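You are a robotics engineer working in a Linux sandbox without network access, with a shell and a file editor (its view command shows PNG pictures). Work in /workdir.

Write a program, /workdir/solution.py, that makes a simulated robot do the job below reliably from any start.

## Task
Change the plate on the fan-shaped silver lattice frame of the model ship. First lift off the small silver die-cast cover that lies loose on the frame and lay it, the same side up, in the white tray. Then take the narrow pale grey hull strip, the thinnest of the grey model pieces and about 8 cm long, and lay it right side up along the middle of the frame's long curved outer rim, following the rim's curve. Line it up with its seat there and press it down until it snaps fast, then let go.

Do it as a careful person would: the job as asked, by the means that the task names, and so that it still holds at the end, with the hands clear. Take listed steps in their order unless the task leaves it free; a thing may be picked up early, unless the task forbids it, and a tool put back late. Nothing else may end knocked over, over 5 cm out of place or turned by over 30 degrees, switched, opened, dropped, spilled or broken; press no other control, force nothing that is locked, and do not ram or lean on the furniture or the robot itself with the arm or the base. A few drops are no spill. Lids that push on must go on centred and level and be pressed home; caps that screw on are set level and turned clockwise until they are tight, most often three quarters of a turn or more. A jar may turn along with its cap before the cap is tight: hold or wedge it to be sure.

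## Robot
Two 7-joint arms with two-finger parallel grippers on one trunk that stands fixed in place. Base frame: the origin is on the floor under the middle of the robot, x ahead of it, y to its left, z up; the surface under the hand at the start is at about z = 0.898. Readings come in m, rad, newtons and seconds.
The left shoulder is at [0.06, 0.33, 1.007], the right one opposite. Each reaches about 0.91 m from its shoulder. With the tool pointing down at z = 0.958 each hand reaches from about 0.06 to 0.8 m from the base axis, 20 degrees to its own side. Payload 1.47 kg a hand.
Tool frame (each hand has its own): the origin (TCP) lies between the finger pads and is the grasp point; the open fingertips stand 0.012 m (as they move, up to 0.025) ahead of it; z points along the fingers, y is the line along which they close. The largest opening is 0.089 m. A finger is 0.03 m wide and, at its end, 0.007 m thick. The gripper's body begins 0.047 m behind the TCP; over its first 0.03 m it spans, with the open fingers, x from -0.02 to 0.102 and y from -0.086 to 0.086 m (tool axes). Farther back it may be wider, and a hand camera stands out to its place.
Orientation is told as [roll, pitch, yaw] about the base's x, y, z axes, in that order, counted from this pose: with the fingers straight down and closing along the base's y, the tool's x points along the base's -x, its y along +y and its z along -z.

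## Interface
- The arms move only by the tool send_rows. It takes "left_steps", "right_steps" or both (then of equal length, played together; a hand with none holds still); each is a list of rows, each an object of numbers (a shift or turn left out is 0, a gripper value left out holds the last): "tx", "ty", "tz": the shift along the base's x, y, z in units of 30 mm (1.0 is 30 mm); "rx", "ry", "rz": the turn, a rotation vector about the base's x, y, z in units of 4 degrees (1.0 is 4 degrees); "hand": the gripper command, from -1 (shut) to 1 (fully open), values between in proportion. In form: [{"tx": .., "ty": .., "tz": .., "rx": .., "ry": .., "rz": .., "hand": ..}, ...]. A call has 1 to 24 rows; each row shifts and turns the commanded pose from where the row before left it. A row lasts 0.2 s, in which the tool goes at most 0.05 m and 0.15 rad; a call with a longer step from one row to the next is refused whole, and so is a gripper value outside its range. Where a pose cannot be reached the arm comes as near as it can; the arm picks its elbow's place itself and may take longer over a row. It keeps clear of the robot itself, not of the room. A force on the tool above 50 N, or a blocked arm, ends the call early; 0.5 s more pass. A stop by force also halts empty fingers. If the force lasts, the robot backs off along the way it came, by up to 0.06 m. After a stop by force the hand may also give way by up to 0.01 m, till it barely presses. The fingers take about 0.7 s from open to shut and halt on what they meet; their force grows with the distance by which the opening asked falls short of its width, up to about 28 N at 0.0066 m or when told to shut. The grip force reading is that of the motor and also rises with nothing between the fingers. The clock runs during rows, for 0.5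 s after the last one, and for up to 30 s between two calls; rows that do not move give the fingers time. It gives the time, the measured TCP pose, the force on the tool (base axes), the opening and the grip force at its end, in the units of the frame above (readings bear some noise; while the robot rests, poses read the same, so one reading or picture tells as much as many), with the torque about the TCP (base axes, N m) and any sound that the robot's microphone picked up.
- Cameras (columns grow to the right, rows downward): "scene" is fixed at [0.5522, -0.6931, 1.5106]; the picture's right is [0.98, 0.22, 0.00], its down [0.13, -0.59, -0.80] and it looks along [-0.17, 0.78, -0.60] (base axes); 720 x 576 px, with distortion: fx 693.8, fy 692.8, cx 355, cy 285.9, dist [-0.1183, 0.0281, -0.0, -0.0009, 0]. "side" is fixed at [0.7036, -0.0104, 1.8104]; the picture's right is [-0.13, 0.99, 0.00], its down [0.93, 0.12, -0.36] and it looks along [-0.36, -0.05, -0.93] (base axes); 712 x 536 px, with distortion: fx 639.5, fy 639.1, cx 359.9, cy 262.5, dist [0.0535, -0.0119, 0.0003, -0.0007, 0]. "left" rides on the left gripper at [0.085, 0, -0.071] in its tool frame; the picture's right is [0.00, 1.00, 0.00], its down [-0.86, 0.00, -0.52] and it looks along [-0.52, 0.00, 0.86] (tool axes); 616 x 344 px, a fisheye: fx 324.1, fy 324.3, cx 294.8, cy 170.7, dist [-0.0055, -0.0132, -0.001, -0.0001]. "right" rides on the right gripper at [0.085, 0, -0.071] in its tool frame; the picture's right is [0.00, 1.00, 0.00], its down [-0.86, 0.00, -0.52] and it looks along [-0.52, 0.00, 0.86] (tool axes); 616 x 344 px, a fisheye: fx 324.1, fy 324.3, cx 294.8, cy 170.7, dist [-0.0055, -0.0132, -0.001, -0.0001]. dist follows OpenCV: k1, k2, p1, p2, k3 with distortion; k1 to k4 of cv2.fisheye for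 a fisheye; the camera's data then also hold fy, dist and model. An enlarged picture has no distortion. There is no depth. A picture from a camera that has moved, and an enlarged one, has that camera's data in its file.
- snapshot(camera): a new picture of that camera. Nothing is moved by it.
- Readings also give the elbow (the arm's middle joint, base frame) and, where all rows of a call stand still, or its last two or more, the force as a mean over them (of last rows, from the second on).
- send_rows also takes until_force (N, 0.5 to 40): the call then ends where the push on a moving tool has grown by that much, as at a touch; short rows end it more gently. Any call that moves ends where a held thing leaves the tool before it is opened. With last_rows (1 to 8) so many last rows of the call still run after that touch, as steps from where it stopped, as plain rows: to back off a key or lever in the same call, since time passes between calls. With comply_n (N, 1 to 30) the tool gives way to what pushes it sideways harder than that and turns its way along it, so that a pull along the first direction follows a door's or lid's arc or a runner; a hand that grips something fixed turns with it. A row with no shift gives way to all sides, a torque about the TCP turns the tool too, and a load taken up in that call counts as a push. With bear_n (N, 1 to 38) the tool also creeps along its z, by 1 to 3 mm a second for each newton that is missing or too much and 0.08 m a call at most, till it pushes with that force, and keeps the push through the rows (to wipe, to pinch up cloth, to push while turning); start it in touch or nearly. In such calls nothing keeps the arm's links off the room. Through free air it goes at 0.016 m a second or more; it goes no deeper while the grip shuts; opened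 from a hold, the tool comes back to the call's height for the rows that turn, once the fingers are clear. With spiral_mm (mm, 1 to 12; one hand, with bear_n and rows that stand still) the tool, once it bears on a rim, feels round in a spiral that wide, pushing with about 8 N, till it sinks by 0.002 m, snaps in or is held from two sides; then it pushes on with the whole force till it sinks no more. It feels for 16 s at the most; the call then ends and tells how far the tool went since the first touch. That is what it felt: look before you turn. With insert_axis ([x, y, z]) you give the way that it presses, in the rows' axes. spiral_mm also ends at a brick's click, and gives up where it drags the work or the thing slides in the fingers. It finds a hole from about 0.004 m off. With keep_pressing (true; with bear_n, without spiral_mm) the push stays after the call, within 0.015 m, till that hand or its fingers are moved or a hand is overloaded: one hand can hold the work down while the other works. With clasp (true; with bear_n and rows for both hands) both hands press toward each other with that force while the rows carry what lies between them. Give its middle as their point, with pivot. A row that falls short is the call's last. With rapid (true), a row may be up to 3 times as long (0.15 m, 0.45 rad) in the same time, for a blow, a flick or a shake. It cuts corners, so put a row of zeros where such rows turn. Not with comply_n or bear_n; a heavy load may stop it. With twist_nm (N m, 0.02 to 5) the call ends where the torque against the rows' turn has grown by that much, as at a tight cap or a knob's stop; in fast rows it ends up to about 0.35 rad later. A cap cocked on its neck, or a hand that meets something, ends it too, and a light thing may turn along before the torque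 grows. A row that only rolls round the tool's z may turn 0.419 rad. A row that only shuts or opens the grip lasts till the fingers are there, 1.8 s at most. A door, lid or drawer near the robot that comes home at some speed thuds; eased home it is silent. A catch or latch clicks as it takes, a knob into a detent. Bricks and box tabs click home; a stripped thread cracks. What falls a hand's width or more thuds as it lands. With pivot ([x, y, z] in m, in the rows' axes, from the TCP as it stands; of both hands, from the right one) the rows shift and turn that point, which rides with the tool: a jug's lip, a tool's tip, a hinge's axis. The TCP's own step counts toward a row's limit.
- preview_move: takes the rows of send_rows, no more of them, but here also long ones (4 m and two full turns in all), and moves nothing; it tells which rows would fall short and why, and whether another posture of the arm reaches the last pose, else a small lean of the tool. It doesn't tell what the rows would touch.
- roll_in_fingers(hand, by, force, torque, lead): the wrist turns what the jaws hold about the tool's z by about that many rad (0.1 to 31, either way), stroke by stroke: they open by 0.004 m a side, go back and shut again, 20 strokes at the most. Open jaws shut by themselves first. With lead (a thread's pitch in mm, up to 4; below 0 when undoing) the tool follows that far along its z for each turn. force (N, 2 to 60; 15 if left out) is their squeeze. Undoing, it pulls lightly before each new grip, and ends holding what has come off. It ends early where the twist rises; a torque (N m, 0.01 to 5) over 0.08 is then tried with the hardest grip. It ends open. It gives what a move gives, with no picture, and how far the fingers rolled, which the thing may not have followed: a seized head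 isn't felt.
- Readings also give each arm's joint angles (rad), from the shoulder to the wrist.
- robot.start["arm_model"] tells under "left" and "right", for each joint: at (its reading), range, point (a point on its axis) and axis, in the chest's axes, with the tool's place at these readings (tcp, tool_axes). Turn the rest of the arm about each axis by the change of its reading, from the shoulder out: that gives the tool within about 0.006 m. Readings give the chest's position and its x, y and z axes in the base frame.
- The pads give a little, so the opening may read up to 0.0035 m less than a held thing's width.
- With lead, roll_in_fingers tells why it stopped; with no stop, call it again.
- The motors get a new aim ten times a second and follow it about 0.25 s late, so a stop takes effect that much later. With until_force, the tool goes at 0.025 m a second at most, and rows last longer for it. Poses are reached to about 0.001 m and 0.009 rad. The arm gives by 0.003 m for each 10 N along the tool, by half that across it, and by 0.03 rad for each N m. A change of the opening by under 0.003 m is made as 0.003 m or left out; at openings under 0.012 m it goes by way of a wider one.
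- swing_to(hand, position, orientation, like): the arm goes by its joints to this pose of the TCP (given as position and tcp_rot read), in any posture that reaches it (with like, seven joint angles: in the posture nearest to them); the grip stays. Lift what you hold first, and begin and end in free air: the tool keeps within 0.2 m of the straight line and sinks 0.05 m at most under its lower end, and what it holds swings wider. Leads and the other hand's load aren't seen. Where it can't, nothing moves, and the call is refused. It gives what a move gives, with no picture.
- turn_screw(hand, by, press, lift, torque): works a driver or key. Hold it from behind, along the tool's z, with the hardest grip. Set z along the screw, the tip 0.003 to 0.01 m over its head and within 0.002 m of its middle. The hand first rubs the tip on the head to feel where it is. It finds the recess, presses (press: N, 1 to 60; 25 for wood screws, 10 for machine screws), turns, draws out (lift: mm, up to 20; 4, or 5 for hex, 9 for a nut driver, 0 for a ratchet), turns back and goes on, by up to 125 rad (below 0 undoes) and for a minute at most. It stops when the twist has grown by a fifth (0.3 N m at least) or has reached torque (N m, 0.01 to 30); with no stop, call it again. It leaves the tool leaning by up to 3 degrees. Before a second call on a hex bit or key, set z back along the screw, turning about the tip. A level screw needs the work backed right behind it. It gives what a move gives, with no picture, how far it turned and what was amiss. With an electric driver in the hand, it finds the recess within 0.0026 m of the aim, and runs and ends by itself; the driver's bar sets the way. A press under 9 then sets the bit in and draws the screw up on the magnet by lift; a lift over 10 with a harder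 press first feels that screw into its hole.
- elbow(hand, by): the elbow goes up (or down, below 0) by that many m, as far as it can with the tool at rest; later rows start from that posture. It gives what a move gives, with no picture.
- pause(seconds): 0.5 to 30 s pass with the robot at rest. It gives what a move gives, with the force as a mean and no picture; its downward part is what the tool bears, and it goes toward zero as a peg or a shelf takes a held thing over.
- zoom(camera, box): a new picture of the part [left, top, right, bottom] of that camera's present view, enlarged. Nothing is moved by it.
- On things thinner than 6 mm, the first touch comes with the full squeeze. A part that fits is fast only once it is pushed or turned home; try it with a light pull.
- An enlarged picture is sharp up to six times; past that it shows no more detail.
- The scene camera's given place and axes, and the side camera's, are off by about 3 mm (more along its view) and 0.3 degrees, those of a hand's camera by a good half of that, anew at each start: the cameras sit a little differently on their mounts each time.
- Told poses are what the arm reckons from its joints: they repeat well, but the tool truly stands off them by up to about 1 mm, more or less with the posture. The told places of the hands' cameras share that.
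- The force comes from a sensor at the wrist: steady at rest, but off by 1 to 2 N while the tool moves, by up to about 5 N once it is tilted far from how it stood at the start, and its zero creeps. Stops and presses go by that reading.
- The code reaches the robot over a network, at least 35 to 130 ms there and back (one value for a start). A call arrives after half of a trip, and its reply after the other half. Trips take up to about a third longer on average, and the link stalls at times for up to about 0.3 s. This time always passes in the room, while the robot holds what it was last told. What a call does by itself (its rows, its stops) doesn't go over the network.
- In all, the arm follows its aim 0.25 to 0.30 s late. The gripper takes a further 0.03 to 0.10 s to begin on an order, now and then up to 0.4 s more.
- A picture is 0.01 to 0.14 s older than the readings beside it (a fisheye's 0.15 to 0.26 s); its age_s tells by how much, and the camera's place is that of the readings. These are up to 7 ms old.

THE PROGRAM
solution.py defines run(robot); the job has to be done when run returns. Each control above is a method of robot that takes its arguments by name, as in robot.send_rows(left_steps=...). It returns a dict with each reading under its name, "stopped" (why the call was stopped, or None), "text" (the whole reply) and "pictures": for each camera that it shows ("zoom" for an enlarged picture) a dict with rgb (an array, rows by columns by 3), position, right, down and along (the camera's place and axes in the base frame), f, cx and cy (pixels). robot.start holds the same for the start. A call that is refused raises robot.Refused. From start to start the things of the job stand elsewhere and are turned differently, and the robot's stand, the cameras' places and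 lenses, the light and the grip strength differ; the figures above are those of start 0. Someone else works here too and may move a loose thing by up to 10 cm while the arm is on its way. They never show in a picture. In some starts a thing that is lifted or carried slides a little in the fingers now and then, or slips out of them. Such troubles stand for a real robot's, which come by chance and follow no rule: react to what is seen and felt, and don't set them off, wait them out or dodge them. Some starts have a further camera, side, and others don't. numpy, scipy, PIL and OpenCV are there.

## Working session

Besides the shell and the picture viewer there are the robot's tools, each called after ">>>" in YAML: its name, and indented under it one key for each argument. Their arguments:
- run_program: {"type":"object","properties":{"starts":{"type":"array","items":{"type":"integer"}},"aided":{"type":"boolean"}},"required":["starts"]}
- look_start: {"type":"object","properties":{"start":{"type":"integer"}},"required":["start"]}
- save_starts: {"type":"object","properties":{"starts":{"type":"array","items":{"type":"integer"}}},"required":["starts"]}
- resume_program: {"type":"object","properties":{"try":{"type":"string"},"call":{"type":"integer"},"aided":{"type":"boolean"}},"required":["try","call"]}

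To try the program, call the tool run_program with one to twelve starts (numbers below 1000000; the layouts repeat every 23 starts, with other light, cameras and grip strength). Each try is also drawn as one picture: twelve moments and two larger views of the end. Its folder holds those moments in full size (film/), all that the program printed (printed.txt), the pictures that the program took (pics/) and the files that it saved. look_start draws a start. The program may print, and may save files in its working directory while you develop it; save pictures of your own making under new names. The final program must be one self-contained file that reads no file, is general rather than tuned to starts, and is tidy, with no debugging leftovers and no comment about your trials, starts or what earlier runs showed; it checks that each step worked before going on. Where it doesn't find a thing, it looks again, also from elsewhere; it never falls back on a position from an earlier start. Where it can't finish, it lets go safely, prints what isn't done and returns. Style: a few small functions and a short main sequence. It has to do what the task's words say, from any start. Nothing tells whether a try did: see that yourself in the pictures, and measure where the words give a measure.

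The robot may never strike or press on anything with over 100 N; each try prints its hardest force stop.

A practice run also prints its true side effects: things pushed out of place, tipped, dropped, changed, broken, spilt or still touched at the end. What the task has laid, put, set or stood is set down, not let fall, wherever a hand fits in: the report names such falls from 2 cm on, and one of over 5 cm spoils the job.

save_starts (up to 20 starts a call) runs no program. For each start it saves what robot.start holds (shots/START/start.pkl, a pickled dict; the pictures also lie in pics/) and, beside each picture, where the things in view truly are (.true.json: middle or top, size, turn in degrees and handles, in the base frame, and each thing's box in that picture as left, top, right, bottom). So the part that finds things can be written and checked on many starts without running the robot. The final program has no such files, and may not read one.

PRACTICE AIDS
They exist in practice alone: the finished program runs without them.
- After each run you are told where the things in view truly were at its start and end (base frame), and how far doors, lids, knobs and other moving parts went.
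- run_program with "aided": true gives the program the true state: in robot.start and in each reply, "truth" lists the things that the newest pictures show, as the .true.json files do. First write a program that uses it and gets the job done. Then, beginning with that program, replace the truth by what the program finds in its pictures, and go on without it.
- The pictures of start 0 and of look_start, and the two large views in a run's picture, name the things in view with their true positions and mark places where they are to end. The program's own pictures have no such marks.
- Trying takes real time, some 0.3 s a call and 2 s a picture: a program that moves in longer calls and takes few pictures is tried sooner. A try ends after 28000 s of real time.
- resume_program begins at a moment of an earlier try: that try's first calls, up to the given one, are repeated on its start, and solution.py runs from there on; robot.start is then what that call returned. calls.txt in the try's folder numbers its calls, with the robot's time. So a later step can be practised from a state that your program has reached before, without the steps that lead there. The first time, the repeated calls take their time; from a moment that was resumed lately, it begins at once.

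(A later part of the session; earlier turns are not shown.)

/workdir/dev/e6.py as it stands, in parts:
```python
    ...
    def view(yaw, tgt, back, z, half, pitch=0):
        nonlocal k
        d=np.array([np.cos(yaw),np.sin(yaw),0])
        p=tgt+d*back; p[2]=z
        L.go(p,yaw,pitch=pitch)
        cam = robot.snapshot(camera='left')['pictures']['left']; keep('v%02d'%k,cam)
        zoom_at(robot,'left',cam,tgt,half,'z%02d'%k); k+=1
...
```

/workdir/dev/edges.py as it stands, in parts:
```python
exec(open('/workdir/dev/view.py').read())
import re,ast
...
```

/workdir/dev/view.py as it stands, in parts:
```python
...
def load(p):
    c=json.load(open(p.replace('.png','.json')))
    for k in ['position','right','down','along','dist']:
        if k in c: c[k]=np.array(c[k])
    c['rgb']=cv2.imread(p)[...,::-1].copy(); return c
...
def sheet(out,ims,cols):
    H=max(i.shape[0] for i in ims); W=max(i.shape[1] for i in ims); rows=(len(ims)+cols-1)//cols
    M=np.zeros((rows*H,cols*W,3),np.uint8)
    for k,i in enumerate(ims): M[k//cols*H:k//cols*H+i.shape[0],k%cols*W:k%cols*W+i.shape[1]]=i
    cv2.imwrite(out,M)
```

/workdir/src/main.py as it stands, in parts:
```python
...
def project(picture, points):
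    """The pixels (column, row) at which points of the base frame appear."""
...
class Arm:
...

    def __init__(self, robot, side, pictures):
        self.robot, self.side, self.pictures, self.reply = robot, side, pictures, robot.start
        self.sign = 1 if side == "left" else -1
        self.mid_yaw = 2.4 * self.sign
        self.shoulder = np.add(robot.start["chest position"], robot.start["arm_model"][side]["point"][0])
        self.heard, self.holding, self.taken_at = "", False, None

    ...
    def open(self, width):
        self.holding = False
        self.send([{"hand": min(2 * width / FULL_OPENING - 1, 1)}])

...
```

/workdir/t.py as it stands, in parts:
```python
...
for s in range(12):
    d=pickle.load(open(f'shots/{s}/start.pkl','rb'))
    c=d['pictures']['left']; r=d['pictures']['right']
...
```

View /tmp/a.png

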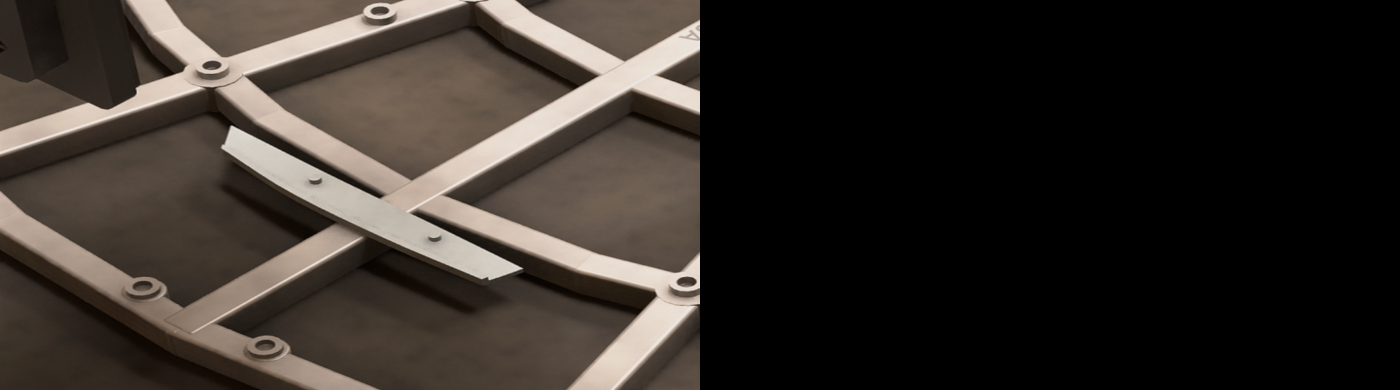

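```bash
cd /workdir; sed -n '/^101 /,/^300 /p' runs/085_start95/log.txt | grep -vE "^ +find(g)? |snapshot|findZ " | cut -c1-200 | head -175; ls runs/085_start95/pics | grep zoom.png | head -60 | tr '\n' ' '
```

```text
101 146.4 R send<open n=1  p=[452.8, 143.6, 922.5] rot=[0.0, 0.0, -96.4] F=[0.1, -0.5, 2.7] op=9.5 g=18  
      TRUE narrow hull strip ([0.452, 0.138, 0.899], -97.0, 0)
102 148.1 R send<follow n=5  p=[453.0, 143.7, 941.1] rot=[0.0, 0.0, -96.4] F=[0.7, -0.5, 0.0] op=9.5 g=18  
      TRUE narrow hull strip ([0.453, 0.137, 0.918], -97.0, 0)
103 150.6 R send<follow n=13  p=[510.8, -36.3, 942.0] rot=[-0.2, 0.0, -92.0] F=[0.0, -0.5, -0.3] op=6.8 g=0 STOP the held thing left the tool; the commanded pose is now the measured one 
      TRUE narrow hull strip ([0.504, -0.014, 0.906], -111.0, 25)
104 151.6 R send<open n=1  p=[510.9, -36.6, 941.8] rot=[-0.2, 0.0, -92.0] F=[0.3, -0.1, -0.2] op=15.7 g=0  
105 153.1 R send<follow n=4  p=[510.9, -36.8, 957.1] rot=[-0.2, 0.0, -92.0] F=[0.5, -0.5, -0.1] op=15.7 g=0  
106 154.0 R send<follow n=1  p=[511.2, -35.9, 983.3] rot=[-0.2, 0.0, -92.0] F=[0.8, 0.1, 0.2] op=15.7 g=0  
107 155.4 R send<open n=1  p=[511.4, -36.2, 983.1] rot=[-0.2, 0.0, -92.0] F=[0.3, -0.5, 0.4] op=88.4 g=0  
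108 156.2 R send<follow n=1  p=[510.2, -36.3, 1017.8] rot=[-0.2, 0.0, -92.0] F=[0.2, -0.3, -0.1] op=88.4 g=0  
113 zoom {'camera': 'right', 'box': [178, 43, 394, 151]}
      findZg strip (506.5 -7.7 910.4 | -3.89 -2.41 -20.87) 0.69
      findZg UPT (505.3 -11.4 910.0 | -4.20 -2.49 -18.89) 0.59
114 166.5 R send<follow n=12  p=[330.1, -450.8, 1167.3] rot=[0.3, 0.0, -0.3] F=[0.5, -0.9, 0.3] op=88.4 g=0  
115 swing_to right
120 172.0 R send<open n=1  p=[330.0, -449.8, 1167.9] rot=[0.0, -0.2, -0.1] F=[0.3, -0.6, 0.0] op=24.5 g=0  
121 175.5 R send<follow n=14  p=[506.8, -7.9, 956.9] rot=[0.0, -0.1, -110.8] F=[0.8, -0.7, 0.5] op=24.5 g=0  
123 zoom {'camera': 'right', 'box': [167, 137, 427, 267]}
      findZg strip (506.5 -6.3 910.1 | -5.69 1.08 -21.33) 0.73 0.17
      findZg UPT (505.4 -9.6 910.2 | -7.69 0.29 -19.31) 0.63 0.58
      fit frame (566.6 -102.7 904.4 | 0.00 0.00 -0.02) -> (570.4 -97.0 906.1 | 0.20 -0.15 -0.05) 0.51
124 177.4 R send<open n=1  p=[506.4, -7.3, 956.1] rot=[-0.1, 0.0, -110.6] F=[0.5, -0.3, 0.2] op=19.6 g=0  
125 178.7 R send<follow n=3  p=[495.9, -27.9, 944.0] rot=[0.0, 0.2, -111.3] F=[0.5, -0.2, 0.0] op=19.6 g=0  
126 181.7 R send<touch_down n=12 {'until_force': 2.5} p=[496.3, -27.8, 934.6] rot=[0.0, 0.1, -111.3] F=[-0.2, -0.6, 0.7] op=19.3 g=0 STOP the force on t 
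      TRUE narrow hull strip ([0.504, -0.014, 0.906], -112.0, 25)
127 183.1 R send<touch_down n=3 {'until_force': 2.5} p=[496.2, -27.9, 934.5] rot=[0.1, 0.1, -111.3] F=[0.2, -0.5, 0.9] op=19.3 g=0 STOP the force on t 
128 184.0 R send<pick_strip n=1  p=[496.2, -27.8, 934.5] rot=[0.1, 0.2, -111.3] F=[0.5, -0.3, 2.1] op=19.6 g=0  
129 185.6 R send<open n=1  p=[496.1, -28.1, 934.1] rot=[0.1, 0.1, -111.3] F=[0.2, -0.5, 0.1] op=5.9 g=0  
      TRUE narrow hull strip ([0.514, -0.017, 0.907], -131.0, 14)
130 186.7 R send<open n=1  p=[496.1, -27.9, 934.5] rot=[0.1, 0.1, -111.3] F=[-0.2, -0.1, 0.4] op=14.8 g=0  
      TRUE narrow hull strip ([0.514, -0.017, 0.906], -127.0, 19)
131 188.1 R send<follow n=4  p=[496.1, -28.4, 949.3] rot=[0.1, 0.1, -111.3] F=[0.4, -0.7, -0.2] op=14.8 g=0  
      TRUE narrow hull strip ([0.514, -0.017, 0.905], -128.0, 22)
132 188.9 R send<follow n=1  p=[495.8, -28.0, 982.7] rot=[0.1, 0.1, -111.3] F=[0.1, -0.5, 0.2] op=14.8 g=0  
133 190.3 R send<open n=1  p=[496.0, -28.1, 982.9] rot=[0.1, 0.1, -111.3] F=[0.5, -0.7, 0.2] op=88.4 g=0  
134 191.2 R send<follow n=1  p=[496.2, -28.0, 1016.8] rot=[0.1, 0.1, -111.4] F=[-0.3, -0.6, -0.4] op=88.4 g=0  
139 zoom {'camera': 'scene', 'box': [268, 348, 363, 395]}
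      findZg strip (517.0 -18.8 904.5 | -9.14 6.73 -38.93) 0.77
      findZg UPT (513.3 -23.2 902.8 | -9.71 4.82 -36.57) 0.50
140 202.0 R send<follow n=14  p=[329.7, -449.7, 1168.4] rot=[-0.3, 0.0, 0.1] F=[0.5, -0.5, -0.3] op=88.4 g=0  
141 swing_to right
146 207.8 R send<open n=1  p=[330.2, -450.3, 1168.3] rot=[0.3, 0.0, -0.1] F=[0.7, -0.4, 0.3] op=24.5 g=0  
147 212.0 R send<follow n=17  p=[517.8, -17.4, 955.5] rot=[-0.5, 0.1, -128.8] F=[-0.1, -0.7, 0.1] op=24.5 g=0  
149 zoom {'camera': 'right', 'box': [169, 133, 429, 263]}
      findZg strip (519.0 -10.8 909.8 | -5.27 2.32 -38.25) 0.74 0.23
      findZg UPT (516.3 -14.4 909.3 | -5.83 1.05 -36.03) 0.59 0.22
      fit frame (566.6 -102.6 904.4 | 0.00 0.00 -0.02) -> (569.4 -96.0 905.0 | 0.05 -0.14 -0.18) 0.53
150 214.2 R send<open n=1  p=[516.9, -18.3, 955.6] rot=[-0.4, 0.1, -128.9] F=[0.9, -0.5, -0.1] op=0.0 g=23  
151 215.2 R send<follow n=2  p=[520.8, -12.1, 942.7] rot=[0.1, -0.1, -128.4] F=[0.7, -0.4, 0.4] op=0.0 g=23  
152 218.6 R send<touch_down n=24 {'until_force': 2.5} p=[520.9, -12.1, 932.2] rot=[0.1, -0.1, -128.4] F=[0.7, -0.7, 0.9] op=0.0 g=23 STOP the force on t 
      TRUE narrow hull strip ([0.514, -0.017, 0.905], -127.0, 22)
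153 220.0 R send<touch_down n=20 {'until_force': 2.5} p=[520.9, -12.2, 932.1] rot=[0.1, -0.1, -128.4] F=[0.6, -0.9, 1.3] op=0.0 g=22 STOP the force on t 
      TRUE narrow hull strip ([0.514, -0.017, 0.905], -127.0, 23)
154 223.6 R send<drag n=15 {'bear_n': 6} p=[535.5, -22.6, 921.5] rot=[0.0, 0.0, -128.5] F=[-0.9, 0.3, 2.5] op=0.0 g=23  
      TRUE metal ship frame ([0.481, -0.104, 0.903], -92.0, 0)
      TRUE narrow hull strip ([0.517, -0.021, 0.905], -121.0, 24)
155 224.8 R send<follow n=2  p=[535.6, -23.0, 997.8] rot=[0.1, 0.0, -128.5] F=[0.6, -0.4, 0.6] op=0.0 g=22  
      TRUE metal ship frame ([0.481, -0.105, 0.903], -92.0, 0)
      TRUE narrow hull strip ([0.518, -0.021, 0.905], -121.0, 24)
160 zoom {'camera': 'left', 'box': [0, 157, 65, 190]}
      findZg strip (522.3 -34.5 901.5 | -2.73 1.96 -22.48) 0.41 0.34
      findZg UPT (521.8 -36.6 901.3 | -9.73 1.34 -29.81) 0.46
161 zoom {'camera': 'left', 'box': [0, 147, 64, 179]}
162 zoom {'camera': 'left', 'box': [4, 208, 63, 238]}
      findZg strip (523.9 -31.0 901.1 | 0.18 2.16 -18.99) 0.60 0.25
      findZg UPT (524.7 -29.6 900.8 | -7.01 1.72 -26.49) 0.67 0.27
163 237.4 R send<follow n=17  p=[329.5, -449.6, 1167.4] rot=[-0.1, -0.4, 0.5] F=[1.1, -0.5, -0.1] op=0.0 g=22  
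164 swing_to right
169 242.8 R send<open n=1  p=[330.0, -450.0, 1168.2] rot=[0.0, -0.1, 0.1] F=[0.5, -0.7, 0.0] op=23.9 g=0  
170 246.8 R send<follow n=15  p=[524.5, -29.5, 956.0] rot=[0.0, 0.1, -116.6] F=[0.6, -0.5, -0.3] op=23.9 g=0  
172 zoom {'camera': 'right', 'box': [167, 125, 427, 255]}
      findZg strip (522.2 -14.6 909.1 | -5.16 1.30 -31.17) 0.73 0.13
      findZg UPT (520.6 -17.2 907.0 | 2.63 0.86 -29.22) 0.59 0.14
      fit frame (567.8 -110.9 904.3 | 0.00 0.00 -2.40) -> (570.2 -103.9 905.0 | 0.08 -0.06 -2.32) 0.52
173 248.7 R send<open n=1  p=[524.9, -30.0, 956.3] rot=[0.1, 0.2, -116.5] F=[0.5, -0.4, -0.2] op=18.7 g=0  
174 250.0 R send<follow n=3  p=[506.7, -36.4, 943.4] rot=[0.0, -0.1, -121.1] F=[0.8, -0.5, -0.3] op=18.7 g=0  
175 253.3 R send<touch_down n=12 {'until_force': 2.5} p=[507.2, -36.4, 934.5] rot=[0.0, -0.2, -121.1] F=[0.5, -0.5, 0.5] op=18.7 g=0 STOP the force on t 
176 254.7 R send<touch_down n=3 {'until_force': 2.5} p=[507.1, -36.5, 934.5] rot=[0.0, -0.2, -121.1] F=[0.3, -0.8, 0.9] op=18.7 g=0 STOP the force on t 
177 255.5 R send<pick_strip n=1  p=[507.2, -36.5, 934.5] rot=[0.0, -0.1, -121.1] F=[0.5, -1.0, 2.1] op=18.7 g=0  
178 256.6 R send<open n=1  p=[507.5, -36.9, 934.2] rot=[0.1, -0.1, -121.2] F=[1.2, -1.5, 2.5] op=5.9 g=0  
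      TRUE narrow hull strip ([0.521, -0.022, 0.905], -130.0, 22)
179 257.6 R send<open n=1  p=[506.7, -35.9, 934.5] rot=[0.1, -0.2, -121.2] F=[0.4, 0.0, 1.3] op=14.8 g=0  
      TRUE narrow hull strip ([0.521, -0.022, 0.905], -131.0, 22)
180 259.0 R send<follow n=4  p=[506.8, -36.2, 949.0] rot=[0.1, -0.1, -121.2] F=[0.8, -0.6, 0.1] op=15.1 g=0  
181 259.9 R send<follow n=1  p=[506.4, -36.4, 982.8] rot=[0.1, -0.1, -121.2] F=[0.9, -0.5, 0.1] op=15.1 g=0  
182 261.3 R send<open n=1  p=[506.6, -36.3, 982.8] rot=[0.1, -0.1, -121.2] F=[0.8, -0.8, 0.2] op=88.7 g=0  
183 262.1 R send<follow n=1  p=[506.6, -36.7, 1017.4] rot=[-0.4, 0.0, -121.1] F=[0.7, -0.3, -0.1] op=88.7 g=0  
188 zoom {'camera': 'right', 'box': [201, 47, 411, 151]}
      findZg strip (524.7 -17.1 908.6 | -2.15 -2.52 -39.95) 0.70 0.12
      findZg UPT (522.2 -20.4 908.0 | -3.25 -2.25 -37.97) 0.55 0.12
189 271.5 R send<follow n=16  p=[330.9, -449.6, 1168.5] rot=[0.4, 0.0, -0.2] F=[0.8, -0.2, 0.5] op=88.7 g=0  
190 swing_to right
195 277.2 R send<open n=1  p=[330.1, -450.2, 1168.4] rot=[0.2, 0.1, 0.2] F=[0.7, -0.8, -0.2] op=23.6 g=0  
196 281.4 R send<follow n=17  p=[524.0, -16.4, 955.3] rot=[-0.1, -0.1, -130.3] F=[0.6, -1.0, -0.2] op=23.6 g=0  
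198 zoom {'camera': 'right', 'box': [171, 135, 431, 265]}
      findZg strip (526.2 -15.8 910.2 | -4.27 1.28 -40.54) 0.80 0.12
      findZg UPT (523.4 -19.3 909.5 | -5.50 -0.22 -38.52) 0.61 0.11
      fit frame (567.7 -110.8 904.3 | 0.00 0.00 -2.36) -> (570.7 -104.5 906.2 | 0.11 -0.29 -2.32) 0.54
199 283.4 R send<open n=1  p=[523.8, -16.6, 955.6] rot=[-0.1, -0.1, -130.1] F=[0.6, -0.7, -0.1] op=0.0 g=22  
200 284.4 R send<follow n=2  p=[521.4, -11.8, 942.6] rot=[-0.2, -0.2, -130.6] F=[0.6, -0.9, 0.3] op=0.0 g=23  
201 288.0 R send<touch_down n=24 {'until_force': 2.5} p=[521.9, -11.2, 931.8] rot=[-0.1, -0.2, -130.6] F=[0.7, -0.7, 1.2] op=0.0 g=23 STOP the force on t 
      TRUE narrow hull strip ([0.521, -0.022, 0.905], -131.0, 16)
202 289.3 R send<touch_down n=19 {'until_force': 2.5} p=[521.1, -11.2, 931.9] rot=[-0.1, -0.1, -130.6] F=[0.9, -0.4, 0.8] op=0.0 g=23 STOP the force on t 
      TRUE narrow hull strip ([0.521, -0.023, 0.905], -130.0, 13)
203 292.9 R send<drag n=15 {'bear_n': 6} p=[510.3, -1.1, 928.2] rot=[0.0, 0.0, -130.7] F=[3.0, -3.4, 5.3] op=0.0 g=23  
      TRUE metal ship frame ([0.477, -0.103, 0.903], -91.0, 0)
      TRUE narrow hull strip ([0.515, -0.017, 0.907], -133.0, 90)
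204 294.0 R send<follow n=2  p=[507.5, 0.0, 995.1] rot=[0.0, 0.0, -130.4] F=[0.8, -0.9, 0.1] op=0.0 g=23  
      TRUE metal ship frame ([0.476, -0.103, 0.903], -90.0, 0)
      TRUE narrow hull strip ([0.512, -0.015, 0.905], -130.0, 166)
205 294.8 R send<follow n=1  p=[507.9, -0.0, 997.4] rot=[-0.1, 0.0, -130.4] F=[0.9, -0.7, 0.3] op=0.0 g=22  
210 zoom {'camera': 'scene', 'box': [273, 344, 367, 391]}
      findZg strip (508.2 -20.0 902.8 | 6.69 -2.93 137.23) 0.70 0.17
      findZg UPT (511.0 -16.9 902.9 | 7.18 -3.15 139.15) 0.87 0.15
211 305.9 R send<follow n=17  p=[329.2, -450.9, 1167.4] rot=[0.3, 0.1, -0.1] F=[0.4, -1.1, -0.2] op=0.0 g=22  
212 swing_to right
217 311.1 R send<open n=1  p=[330.3, -449.8, 1168.1] rot=[0.2, 0.1, 0.2] F=[0.8, -1.0, -0.1] op=23.9 g=0  
218 315.2 R send<follow n=17  p=[510.6, -16.3, 955.9] rot=[-0.3, -0.2, -131.2] F=[0.7, -1.2, 0.1] op=23.9 g=0  
220 zoom {'camera': 'right', 'box': [170, 127, 430, 257]}
      findZg strip (511.4 -11.0 909.2 | 5.00 0.30 137.90) 0.67 0.13
      findZg UPT (514.5 -7.5 909.5 | 6.10 1.12 139.99) 0.78 0.15
      fit frame (563.4 -106.0 904.3 | 0.00 0.00 -0.14) -> (567.0 -100.3 906.1 | 0.13 -0.32 -0.18) 0.55
221 317.0 R send<open n=1  p=[510.6, -16.4, 955.7] rot=[-0.3, 0.0, -131.0] F=[0.9, -1.1, 0.1] op=18.7 g=0  
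222 318.2 R send<follow n=3  p=[498.2, -29.4, 942.9] rot=[0.2, -0.1, -130.0] F=[0.4, -1.0, 0.2] op=18.7 g=0  
223 321.2 R send<touch_down n=11 {'until_force': 2.5} p=[498.5, -29.2, 934.4] rot=[0.2, -0.2, -130.0] F=[0.5, -1.2, 0.6] op=18.7 g=0 STOP the force on t 
224 322.6 R send<touch_down n=3 {'until_force': 2.5} p=[498.5, -29.2, 934.4] rot=[0.2, -0.2, -130.0] F=[0.4, -0.9, 0.8] op=18.7 g=0 STOP the force on t 
225 323.4 R send<pick_strip n=1  p=[498.7, -29.1, 934.3] rot=[0.2, -0.1, -130.0] F=[0.6, -1.0, 1.8] op=18.7 g=0  
226 324.6 R send<open n=1  p=[498.9, -29.6, 933.5] rot=[0.2, -0.2, -130.1] F=[0.8, -0.5, 0.6] op=7.2 g=23  
      TRUE narrow hull strip ([0.511, -0.014, 0.906], -125.0, 170)
227 325.7 R send<open n=1  p=[498.9, -29.4, 934.1] rot=[0.2, -0.1, -130.1] F=[0.1, 0.3, 2.5] op=16.0 g=0  
      TRUE metal ship frame ([0.477, -0.103, 0.903], -90.0, 0)
      TRUE narrow hull strip ([0.512, -0.014, 0.905], -124.0, 166)
228 327.1 R send<follow n=4  p=[498.5, -29.6, 949.5] rot=[0.2, -0.2, -130.1] F=[1.0, -0.8, 0.4] op=16.4 g=0  
229 327.9 R send<follow n=1  p=[498.3, -29.5, 981.7] rot=[0.2, -0.2, -130.1] F=[0.0, -0.8, 0.5] op=16.4 g=0  
230 329.6 R send<open n=1  p=[498.2, -29.6, 982.5] rot=[0.2, -0.1, -130.1] F=[0.8, -0.8, 0.3] op=88.7 g=0  
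231 330.4 R send<follow n=1  p=[498.1, -29.4, 1017.3] rot=[0.2, -0.1, -130.1] F=[0.7, -0.7, 0.3] op=88.7 g=0  
236 zoom {'camera': 'scene', 'box': [273, 345, 367, 392]}
      findZg strip (508.5 -18.8 902.4 | 9.26 -4.02 143.18) 0.71 0.10
      findZg UPT (510.9 -15.5 902.1 | 10.16 -3.91 145.23) 0.87 0.16
237 340.8 R send<follow n=17  p=[329.5, -449.9, 1169.0] rot=[-0.1, 0.1, -0.1] F=[0.7, -0.9, 0.8] op=88.7 g=0  
238 swing_to right
243 346.1 R send<open n=1  p=[329.5, -449.7, 1167.7] rot=[0.0, -0.2, 0.2] F=[0.7, -1.0, 0.2] op=23.9 g=0  
244 350.0 R send<follow n=16  p=[511.6, -16.0, 957.2] rot=[0.2, 0.0, -125.3] F=[0.6, -1.2, 0.7] op=23.9 g=0  
246 zoom {'camera': 'right', 'box': [166, 125, 426, 255]}
      findZg strip (511.2 -9.0 908.8 | 4.93 0.08 143.85) 0.64 0.13
      findZg UPT (513.0 -6.4 908.1 | 6.57 -0.06 145.92) 0.79 0.16
      fit frame (563.8 -106.4 904.3 | 0.00 0.00 -0.30) -> (567.7 -100.3 906.9 | 0.20 -0.27 -0.31) 0.53
247 351.8 R send<open n=1  p=[510.9, -16.2, 957.0] rot=[0.2, 0.1, -125.1] F=[0.6, -0.9, 0.6] op=0.0 g=23  
248 353.0 R send<follow n=2  p=[518.8, -10.2, 943.2] rot=[-0.3, 0.2, -124.0] F=[0.7, -1.0, 0.3] op=0.0 g=22  
249 356.7 R send<touch_down n=24 {'until_force': 2.5} p=[519.2, -10.5, 931.0] rot=[-0.3, 0.1, -124.0] F=[0.9, -0.9, 0.9] op=0.0 g=22 STOP the force on t 
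      TRUE narrow hull strip ([0.512, -0.014, 0.905], -124.0, 161)
250 357.9 R send<touch_down n=18 {'until_force': 2.5} p=[519.2, -10.3, 930.9] rot=[-0.3, 0.1, -124.0] F=[0.8, -0.9, 1.2] op=0.0 g=22 STOP the force on t 
      TRUE narrow hull strip ([0.512, -0.014, 0.905], -122.0, 160)
251 361.5 R send<drag n=15 {'bear_n': 6} p=[533.7, -19.4, 923.3] rot=[-0.4, 0.2, -124.0] F=[0.4, 0.1, 0.7] op=0.0 g=22  
      TRUE metal ship frame ([0.477, -0.104, 0.903], -91.0, 0)
      TRUE narrow hull strip ([0.515, -0.016, 0.905], -119.0, 165)
252 362.6 R send<follow n=2  p=[534.3, -20.3, 997.5] rot=[-0.3, 0.1, -124.0] F=[0.8, -0.7, 0.2] op=0.0 g=22  
      TRUE narrow hull strip ([0.515, -0.016, 0.905], -118.0, 165)
257 zoom {'camera': 'right', 'box': [152, 107, 372, 217]}
      findZg strip (515.7 -11.8 907.7 | 5.84 -3.41 148.96) 0.66 0.11
      findZg UPT (517.5 -8.8 907.8 | 5.37 -4.18 150.72) 0.79 0.10
258 374.5 R send<follow n=16  p=[328.8, -450.3, 1169.4] rot=[0.2, 0.1, 0.1] F=[0.3, -0.6, 0.2] op=0.0 g=23  
259 swing_to right
264 381.4 R send<open n=1  p=[330.1, -450.5, 1168.1] rot=[0.2, 0.2, 0.1] F=[0.6, -1.1, 0.4] op=23.9 g=0  
265 385.2 R send<follow n=15  p=[517.8, -9.2, 956.4] rot=[-0.2, -0.4, -119.4] F=[0.6, -0.8, 0.4] op=23.9 g=0  
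267 zoom {'camera': 'right', 'box': [166, 132, 426, 262]}
      findZg strip (515.3 -10.9 908.1 | 5.75 0.62 149.67) 0.61 0.15
      findZg UPT (517.1 -7.7 908.5 | 5.61 0.82 151.69) 0.80 0.13
      fit frame (564.0 -108.3 904.3 | 0.00 0.00 -0.87) -> (567.4 -102.1 906.1 | 0.10 -0.08 -0.80) 0.49
268 387.1 R send<open n=1  p=[517.9, -9.1, 956.4] rot=[-0.2, -0.3, -119.2] F=[0.8, -1.0, 0.3] op=18.7 g=0  
269 388.4 R send<follow n=3  p=[505.2, -32.1, 943.4] rot=[0.0, 0.1, -118.7] F=[0.6, -1.1, 0.6] op=18.7 g=0  
270 391.4 R send<touch_down n=12 {'until_force': 2.5} p=[505.9, -32.2, 932.4] rot=[0.0, 0.1, -118.7] F=[1.0, -1.0, 1.0] op=18.7 g=0  
271 392.2 R send<pick_strip n=1  p=[505.9, -32.3, 932.3] rot=[0.1, 0.1, -118.7] F=[1.3, -1.2, 1.0] op=19.3 g=0  
272 393.4 R send<open n=1  p=[506.3, -31.2, 934.0] rot=[0.1, 0.2, -118.7] F=[0.5, -0.6, 5.2] op=5.9 g=0  
061_zoom.png 066_zoom.png 087_zoom.png 092_zoom.png 1001_zoom.png 1002_zoom.png 1012_zoom.png 1016_zoom.png 1025_zoom.png 1026_zoom.png 1027_zoom.png 1037_zoom.png 1041_zoom.png 110_zoom.png 115_zoom.png 134_zoom.png 145_zoom.png 163_zoom.png 174_zoom.png 186_zoom.png 187_zoom.png 188_zoom.png 199_zoom.png 216_zoom.png 226_zoom.png 239_zoom.png 249_zoom.png 266_zoom.png 276_zoom.png 288_zoom.png 298_zoom.png 315_zoom.png 316_zoom.png 326_zoom.png 337_zoom.png 338_zoom.png 339_zoom.png 349_zoom.png 353_zoom.png 362_zoom.png 363_zoom.png 364_zoom.png 374_zoom.png 378_zoom.png 387_zoom.png 388_zoom.png 389_zoom.png 399_zoom.png 403_zoom.png 412_zoom.png 413_zoom.png 423_zoom.png 427_zoom.png 436_zoom.png 437_zoom.png 438_zoom.png 448_zoom.png 452_zoom.png 461_zoom.png 462_zoom.png 
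```

```bash
cd /workdir; python3 - <<'E'
exec(open('dev/view.py').read())
ims=[]
for n in ['115','134','145','174','199','226','249','276','298','326']:
    g=glob.glob(f'runs/085_start95/pics/{n}_zoom.png')
    if g:
        im=cv2.resize(cv2.imread(g[0]),(700,350)); cv2.putText(im,n,(5,25),0,1,(0,255,255),2); ims.append(im)
sheet('/tmp/a.png',ims,2)
E
sed -n '/^272 /,/^380 /p' runs/085_start95/log.txt | grep -E "TRUE|drag|findZg|lone" | cut -c1-200 | head -50
```

```text
      TRUE metal ship frame ([0.476, -0.104, 0.903], -91.0, 0)
      TRUE narrow hull strip ([0.513, -0.013, 0.904], -111.0, 163)
      TRUE metal ship frame ([0.477, -0.104, 0.903], -91.0, 0)
      TRUE narrow hull strip ([0.513, -0.013, 0.904], -111.0, 164)
      findZg strip (512.2 -9.5 908.3 | 0.69 -1.60 156.39) 0.61 0.11
      findZg UPT (514.0 -5.3 908.9 | 2.43 -1.44 158.48) 0.75 0.11
      findZg strip (512.1 -7.7 908.9 | 3.19 0.97 157.08) 0.57 0.13
      findZg UPT (513.8 -3.6 908.8 | 5.06 1.30 159.21) 0.68 0.13
      TRUE narrow hull strip ([0.513, -0.012, 0.904], -109.0, 160)
      TRUE metal ship frame ([0.476, -0.104, 0.903], -91.0, 0)
      TRUE narrow hull strip ([0.513, -0.012, 0.904], -108.0, 160)
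299 434.1 R send<drag n=15 {'bear_n': 6} p=[536.7, -12.6, 921.9] rot=[-0.4, -0.1, -110.9] F=[-0.4, -1.6, 1.4] op=0.0 g=23  
      TRUE metal ship frame ([0.479, -0.103, 0.903], -92.0, 0)
      TRUE narrow hull strip ([0.52, -0.012, 0.905], -108.0, 97)
      findZg strip (408.5 6.0 901.3 | -2.71 -1.25 -99.19) 0.16
      findZg UPT (403.7 4.3 900.3 | 0.39 4.10 -87.10) 0.14
      findZg strip (527.5 -18.1 901.7 | -5.57 -3.39 -16.67) 0.64
      findZg UPT (527.4 -25.8 900.5 | 0.69 -2.88 -8.24) 0.59
      findZg strip (517.6 -16.3 900.1 | -3.04 0.75 160.22) 0.38 0.18
      findZg UPT (520.8 -6.8 899.9 | -0.74 0.36 162.32) 0.37 0.28
      findZg strip (520.7 -12.3 900.9 | -3.86 -0.54 160.30) 0.35 0.13
      findZg UPT (521.5 -9.8 899.5 | -3.62 -0.00 162.25) 0.36 0.16
      findZg strip (400.7 8.5 901.1 | -0.69 6.05 -92.57) 0.15
      findZg UPT (398.6 10.3 900.6 | -1.67 -0.87 96.87) 0.16
      findZg strip (407.6 6.3 901.3 | -1.54 3.31 -94.45) 0.17
      findZg UPT (406.4 8.7 901.3 | -3.63 5.75 97.08) 0.17
      findZg strip (527.7 -16.6 901.5 | -2.91 -3.40 -13.94) 0.66 0.23
      findZg UPT (527.8 -21.5 900.6 | -1.67 -3.51 -10.62) 0.62 0.23
      findZg strip (518.5 -15.8 900.5 | -1.20 0.27 160.56) 0.35 0.11
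      findZg UPT (521.2 -7.6 899.0 | -3.25 -0.34 162.41) 0.36 0.16
      findZg strip (519.4 -15.4 900.8 | -5.67 -0.54 160.50) 0.36 0.16
      findZg UPT (522.0 -7.8 900.3 | 0.10 -0.56 162.53) 0.38 0.16
      findZg strip (411.2 8.8 901.2 | -0.04 -2.64 85.31) 0.16
      findZg UPT (404.7 5.3 900.9 | 3.32 3.88 -88.32) 0.14
      findZg strip (398.8 10.3 901.6 | -2.98 1.84 85.21) 0.18
      findZg UPT (398.9 9.5 901.7 | -3.48 1.88 98.14) 0.16
      findZg strip (527.6 -17.1 901.7 | -6.66 -3.70 -17.83) 0.64 0.23
      findZg UPT (527.8 -21.2 900.9 | -2.04 -3.12 -11.33) 0.63 0.25
      findZg strip (516.1 -9.7 901.6 | -2.10 -0.18 -19.51) 0.36 0.15
      findZg UPT (521.0 -7.7 900.2 | -1.06 0.11 162.09) 0.37 0.35
      findZg strip (514.9 -15.0 901.4 | 4.38 0.33 -19.71) 0.36 0.14
      findZg UPT (521.8 -7.2 899.4 | -3.03 -0.53 162.18) 0.36 0.16
```

View /tmp/a.png

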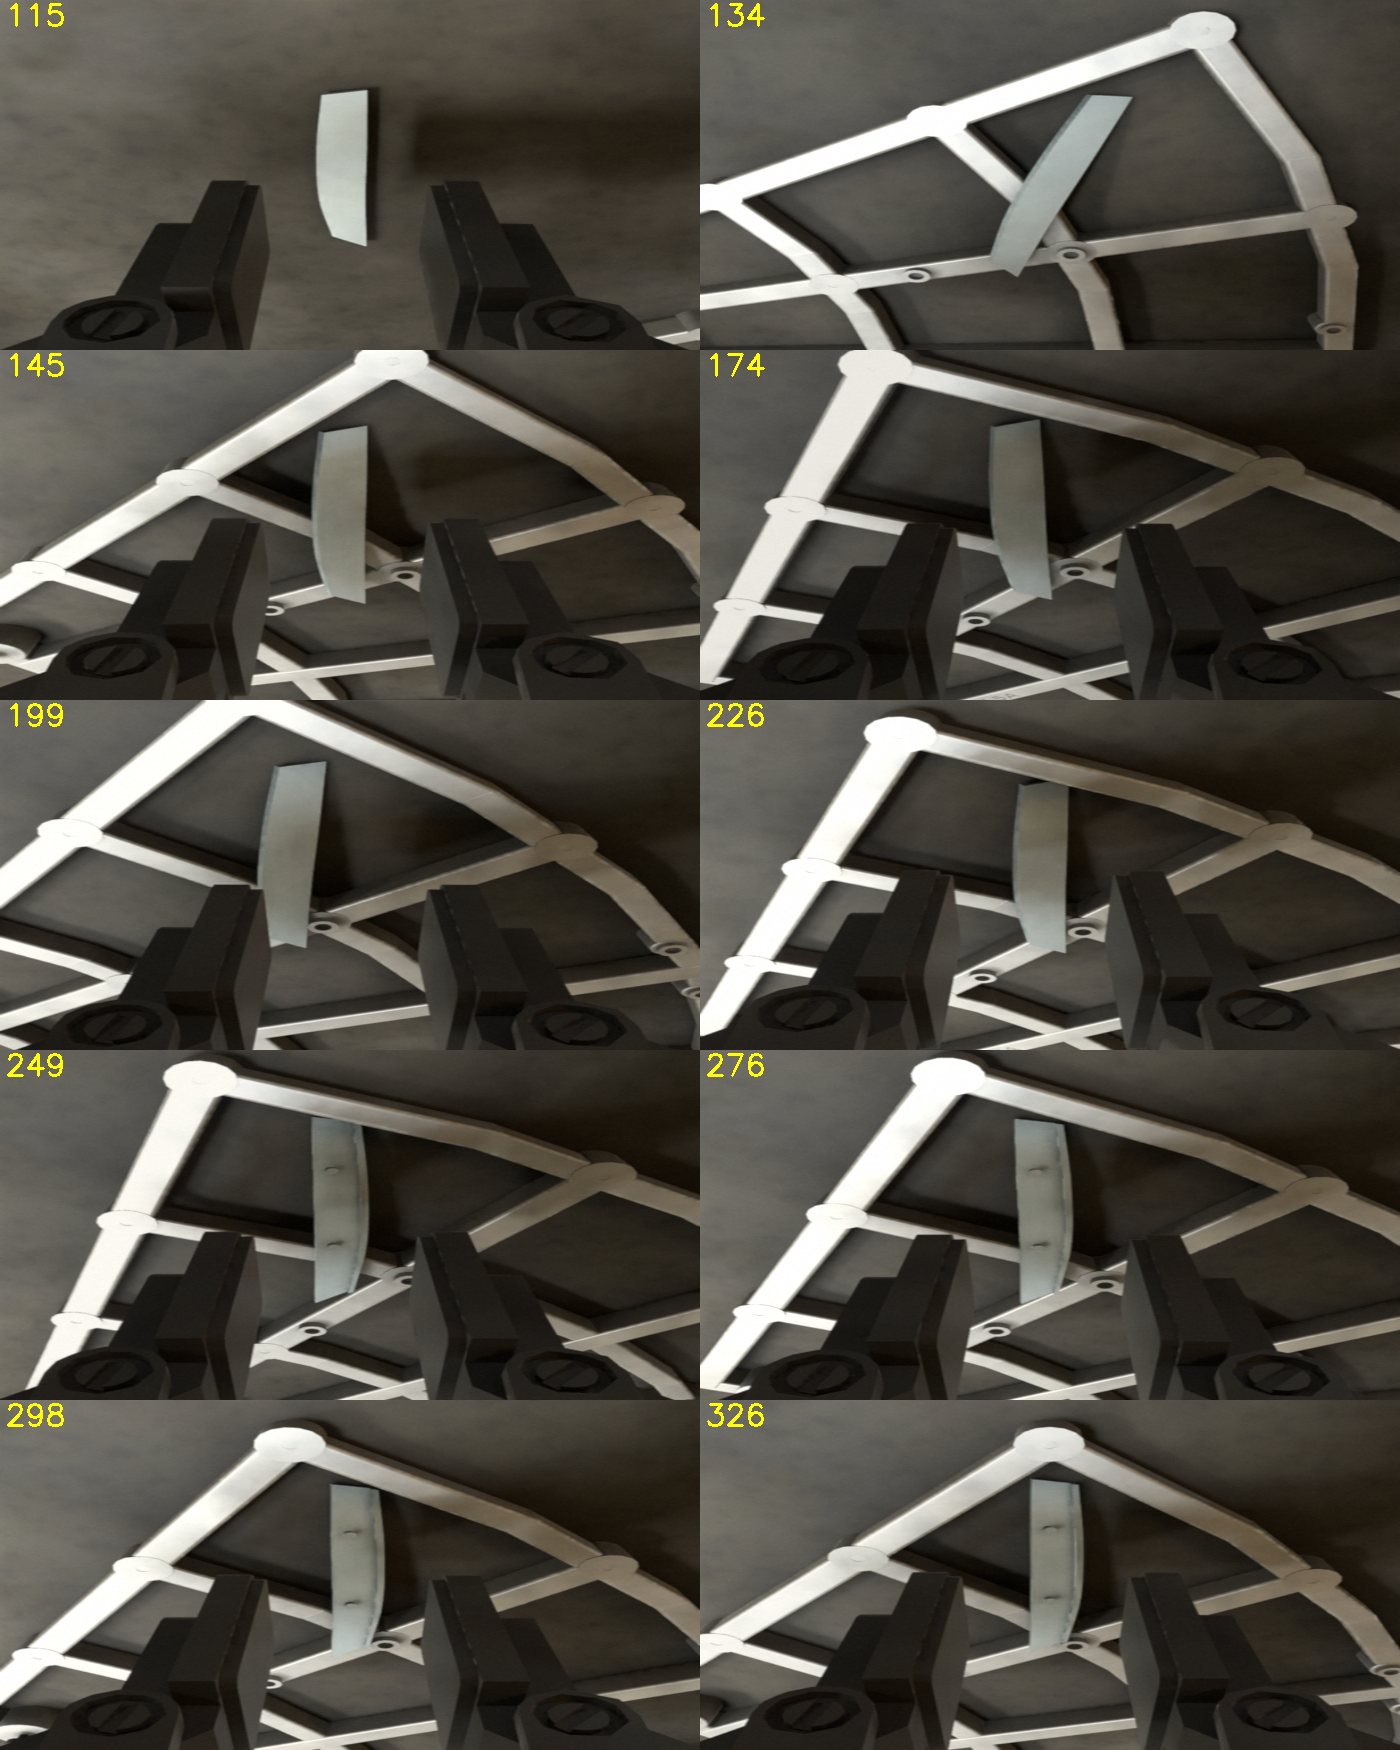

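```bash
cd /workdir; ls shots | tr '\n' ' '; ls dev | tr '\n' ' '; python3 - <<'E'
exec(open('dev/view.py').read())
import pickle
ims=[]
for s in range(23):
    p=f'shots/{s}/start.pkl'
    if not os.path.exists(p): print('no',s); continue
    st=pickle.load(open(p,'rb'))
    pic=st['pictures']['scene']
    xs=np.arange(0.25,0.75,0.0016); ys=np.arange(0.33,-0.4,-0.0016)
    G=np.stack(np.broadcast_arrays(xs[::-1,None],ys[None,:],0.9),-1)
    px=project(pic,G).astype(np.float32)
    im=cv2.remap(pic['rgb'][...,::-1],px[...,0],px[...,1],cv2.INTER_LINEAR)
    im=cv2.resize(im,None,fx=0.85,fy=0.85)
    cv2.putText(im,str(s),(5,250),0,0.7,(0,255,255),2); ims.append(im)
sheet('/tmp/a.png',ims,4)
E
```

```text
0 1 10 11 2 3 4 5 6 7 8 9 base.py beforeafter.py cal.pkl cal2.pkl calib.py calib2.py coverset.py e1.py e2.py e3.py e4.py e5.py e6.py ed.py edges.py ev.sh lg.sh load.py lone.py lone_t1.py lone_t2.py lone_t3.py lone_t4.py lone_t5.py lone_t6.py lone_t7.py one.sh plot.py rounds.py seatstats.py sights.py slides.py sum.py sum.sh t_blob.py t_blob2.py t_blob3.py t_blob4.py t_clutter.py t_colour.py t_colour2.py t_corridor.py t_cover.py t_fallen.py t_fallen2.py t_fallen3.py t_green.py t_green2.py t_green3.py t_green4.py t_holes.py t_holes2.py t_holes3.py t_outline.py t_search.py t_trans.py t_under.py tail.py tn.sh tools.py view.py withhome.sh x_coverat.py x_cycle.py x_deep.py x_drop.py x_fake.py x_fallen.py x_first.py x_grip.py x_half.py x_map.py x_mount.py x_posture.py x_prec.py x_prec2.py x_press.py x_ramp.py x_reach.py x_repress.py x_stuck.py x_tip.py x_tip2.py x_tip3.py x_torque.py x_trials.py x_turn.py no 12
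no 13
no 14
no 15
no 16
no 17
no 18
no 19
no 20
no 21
no 22
```

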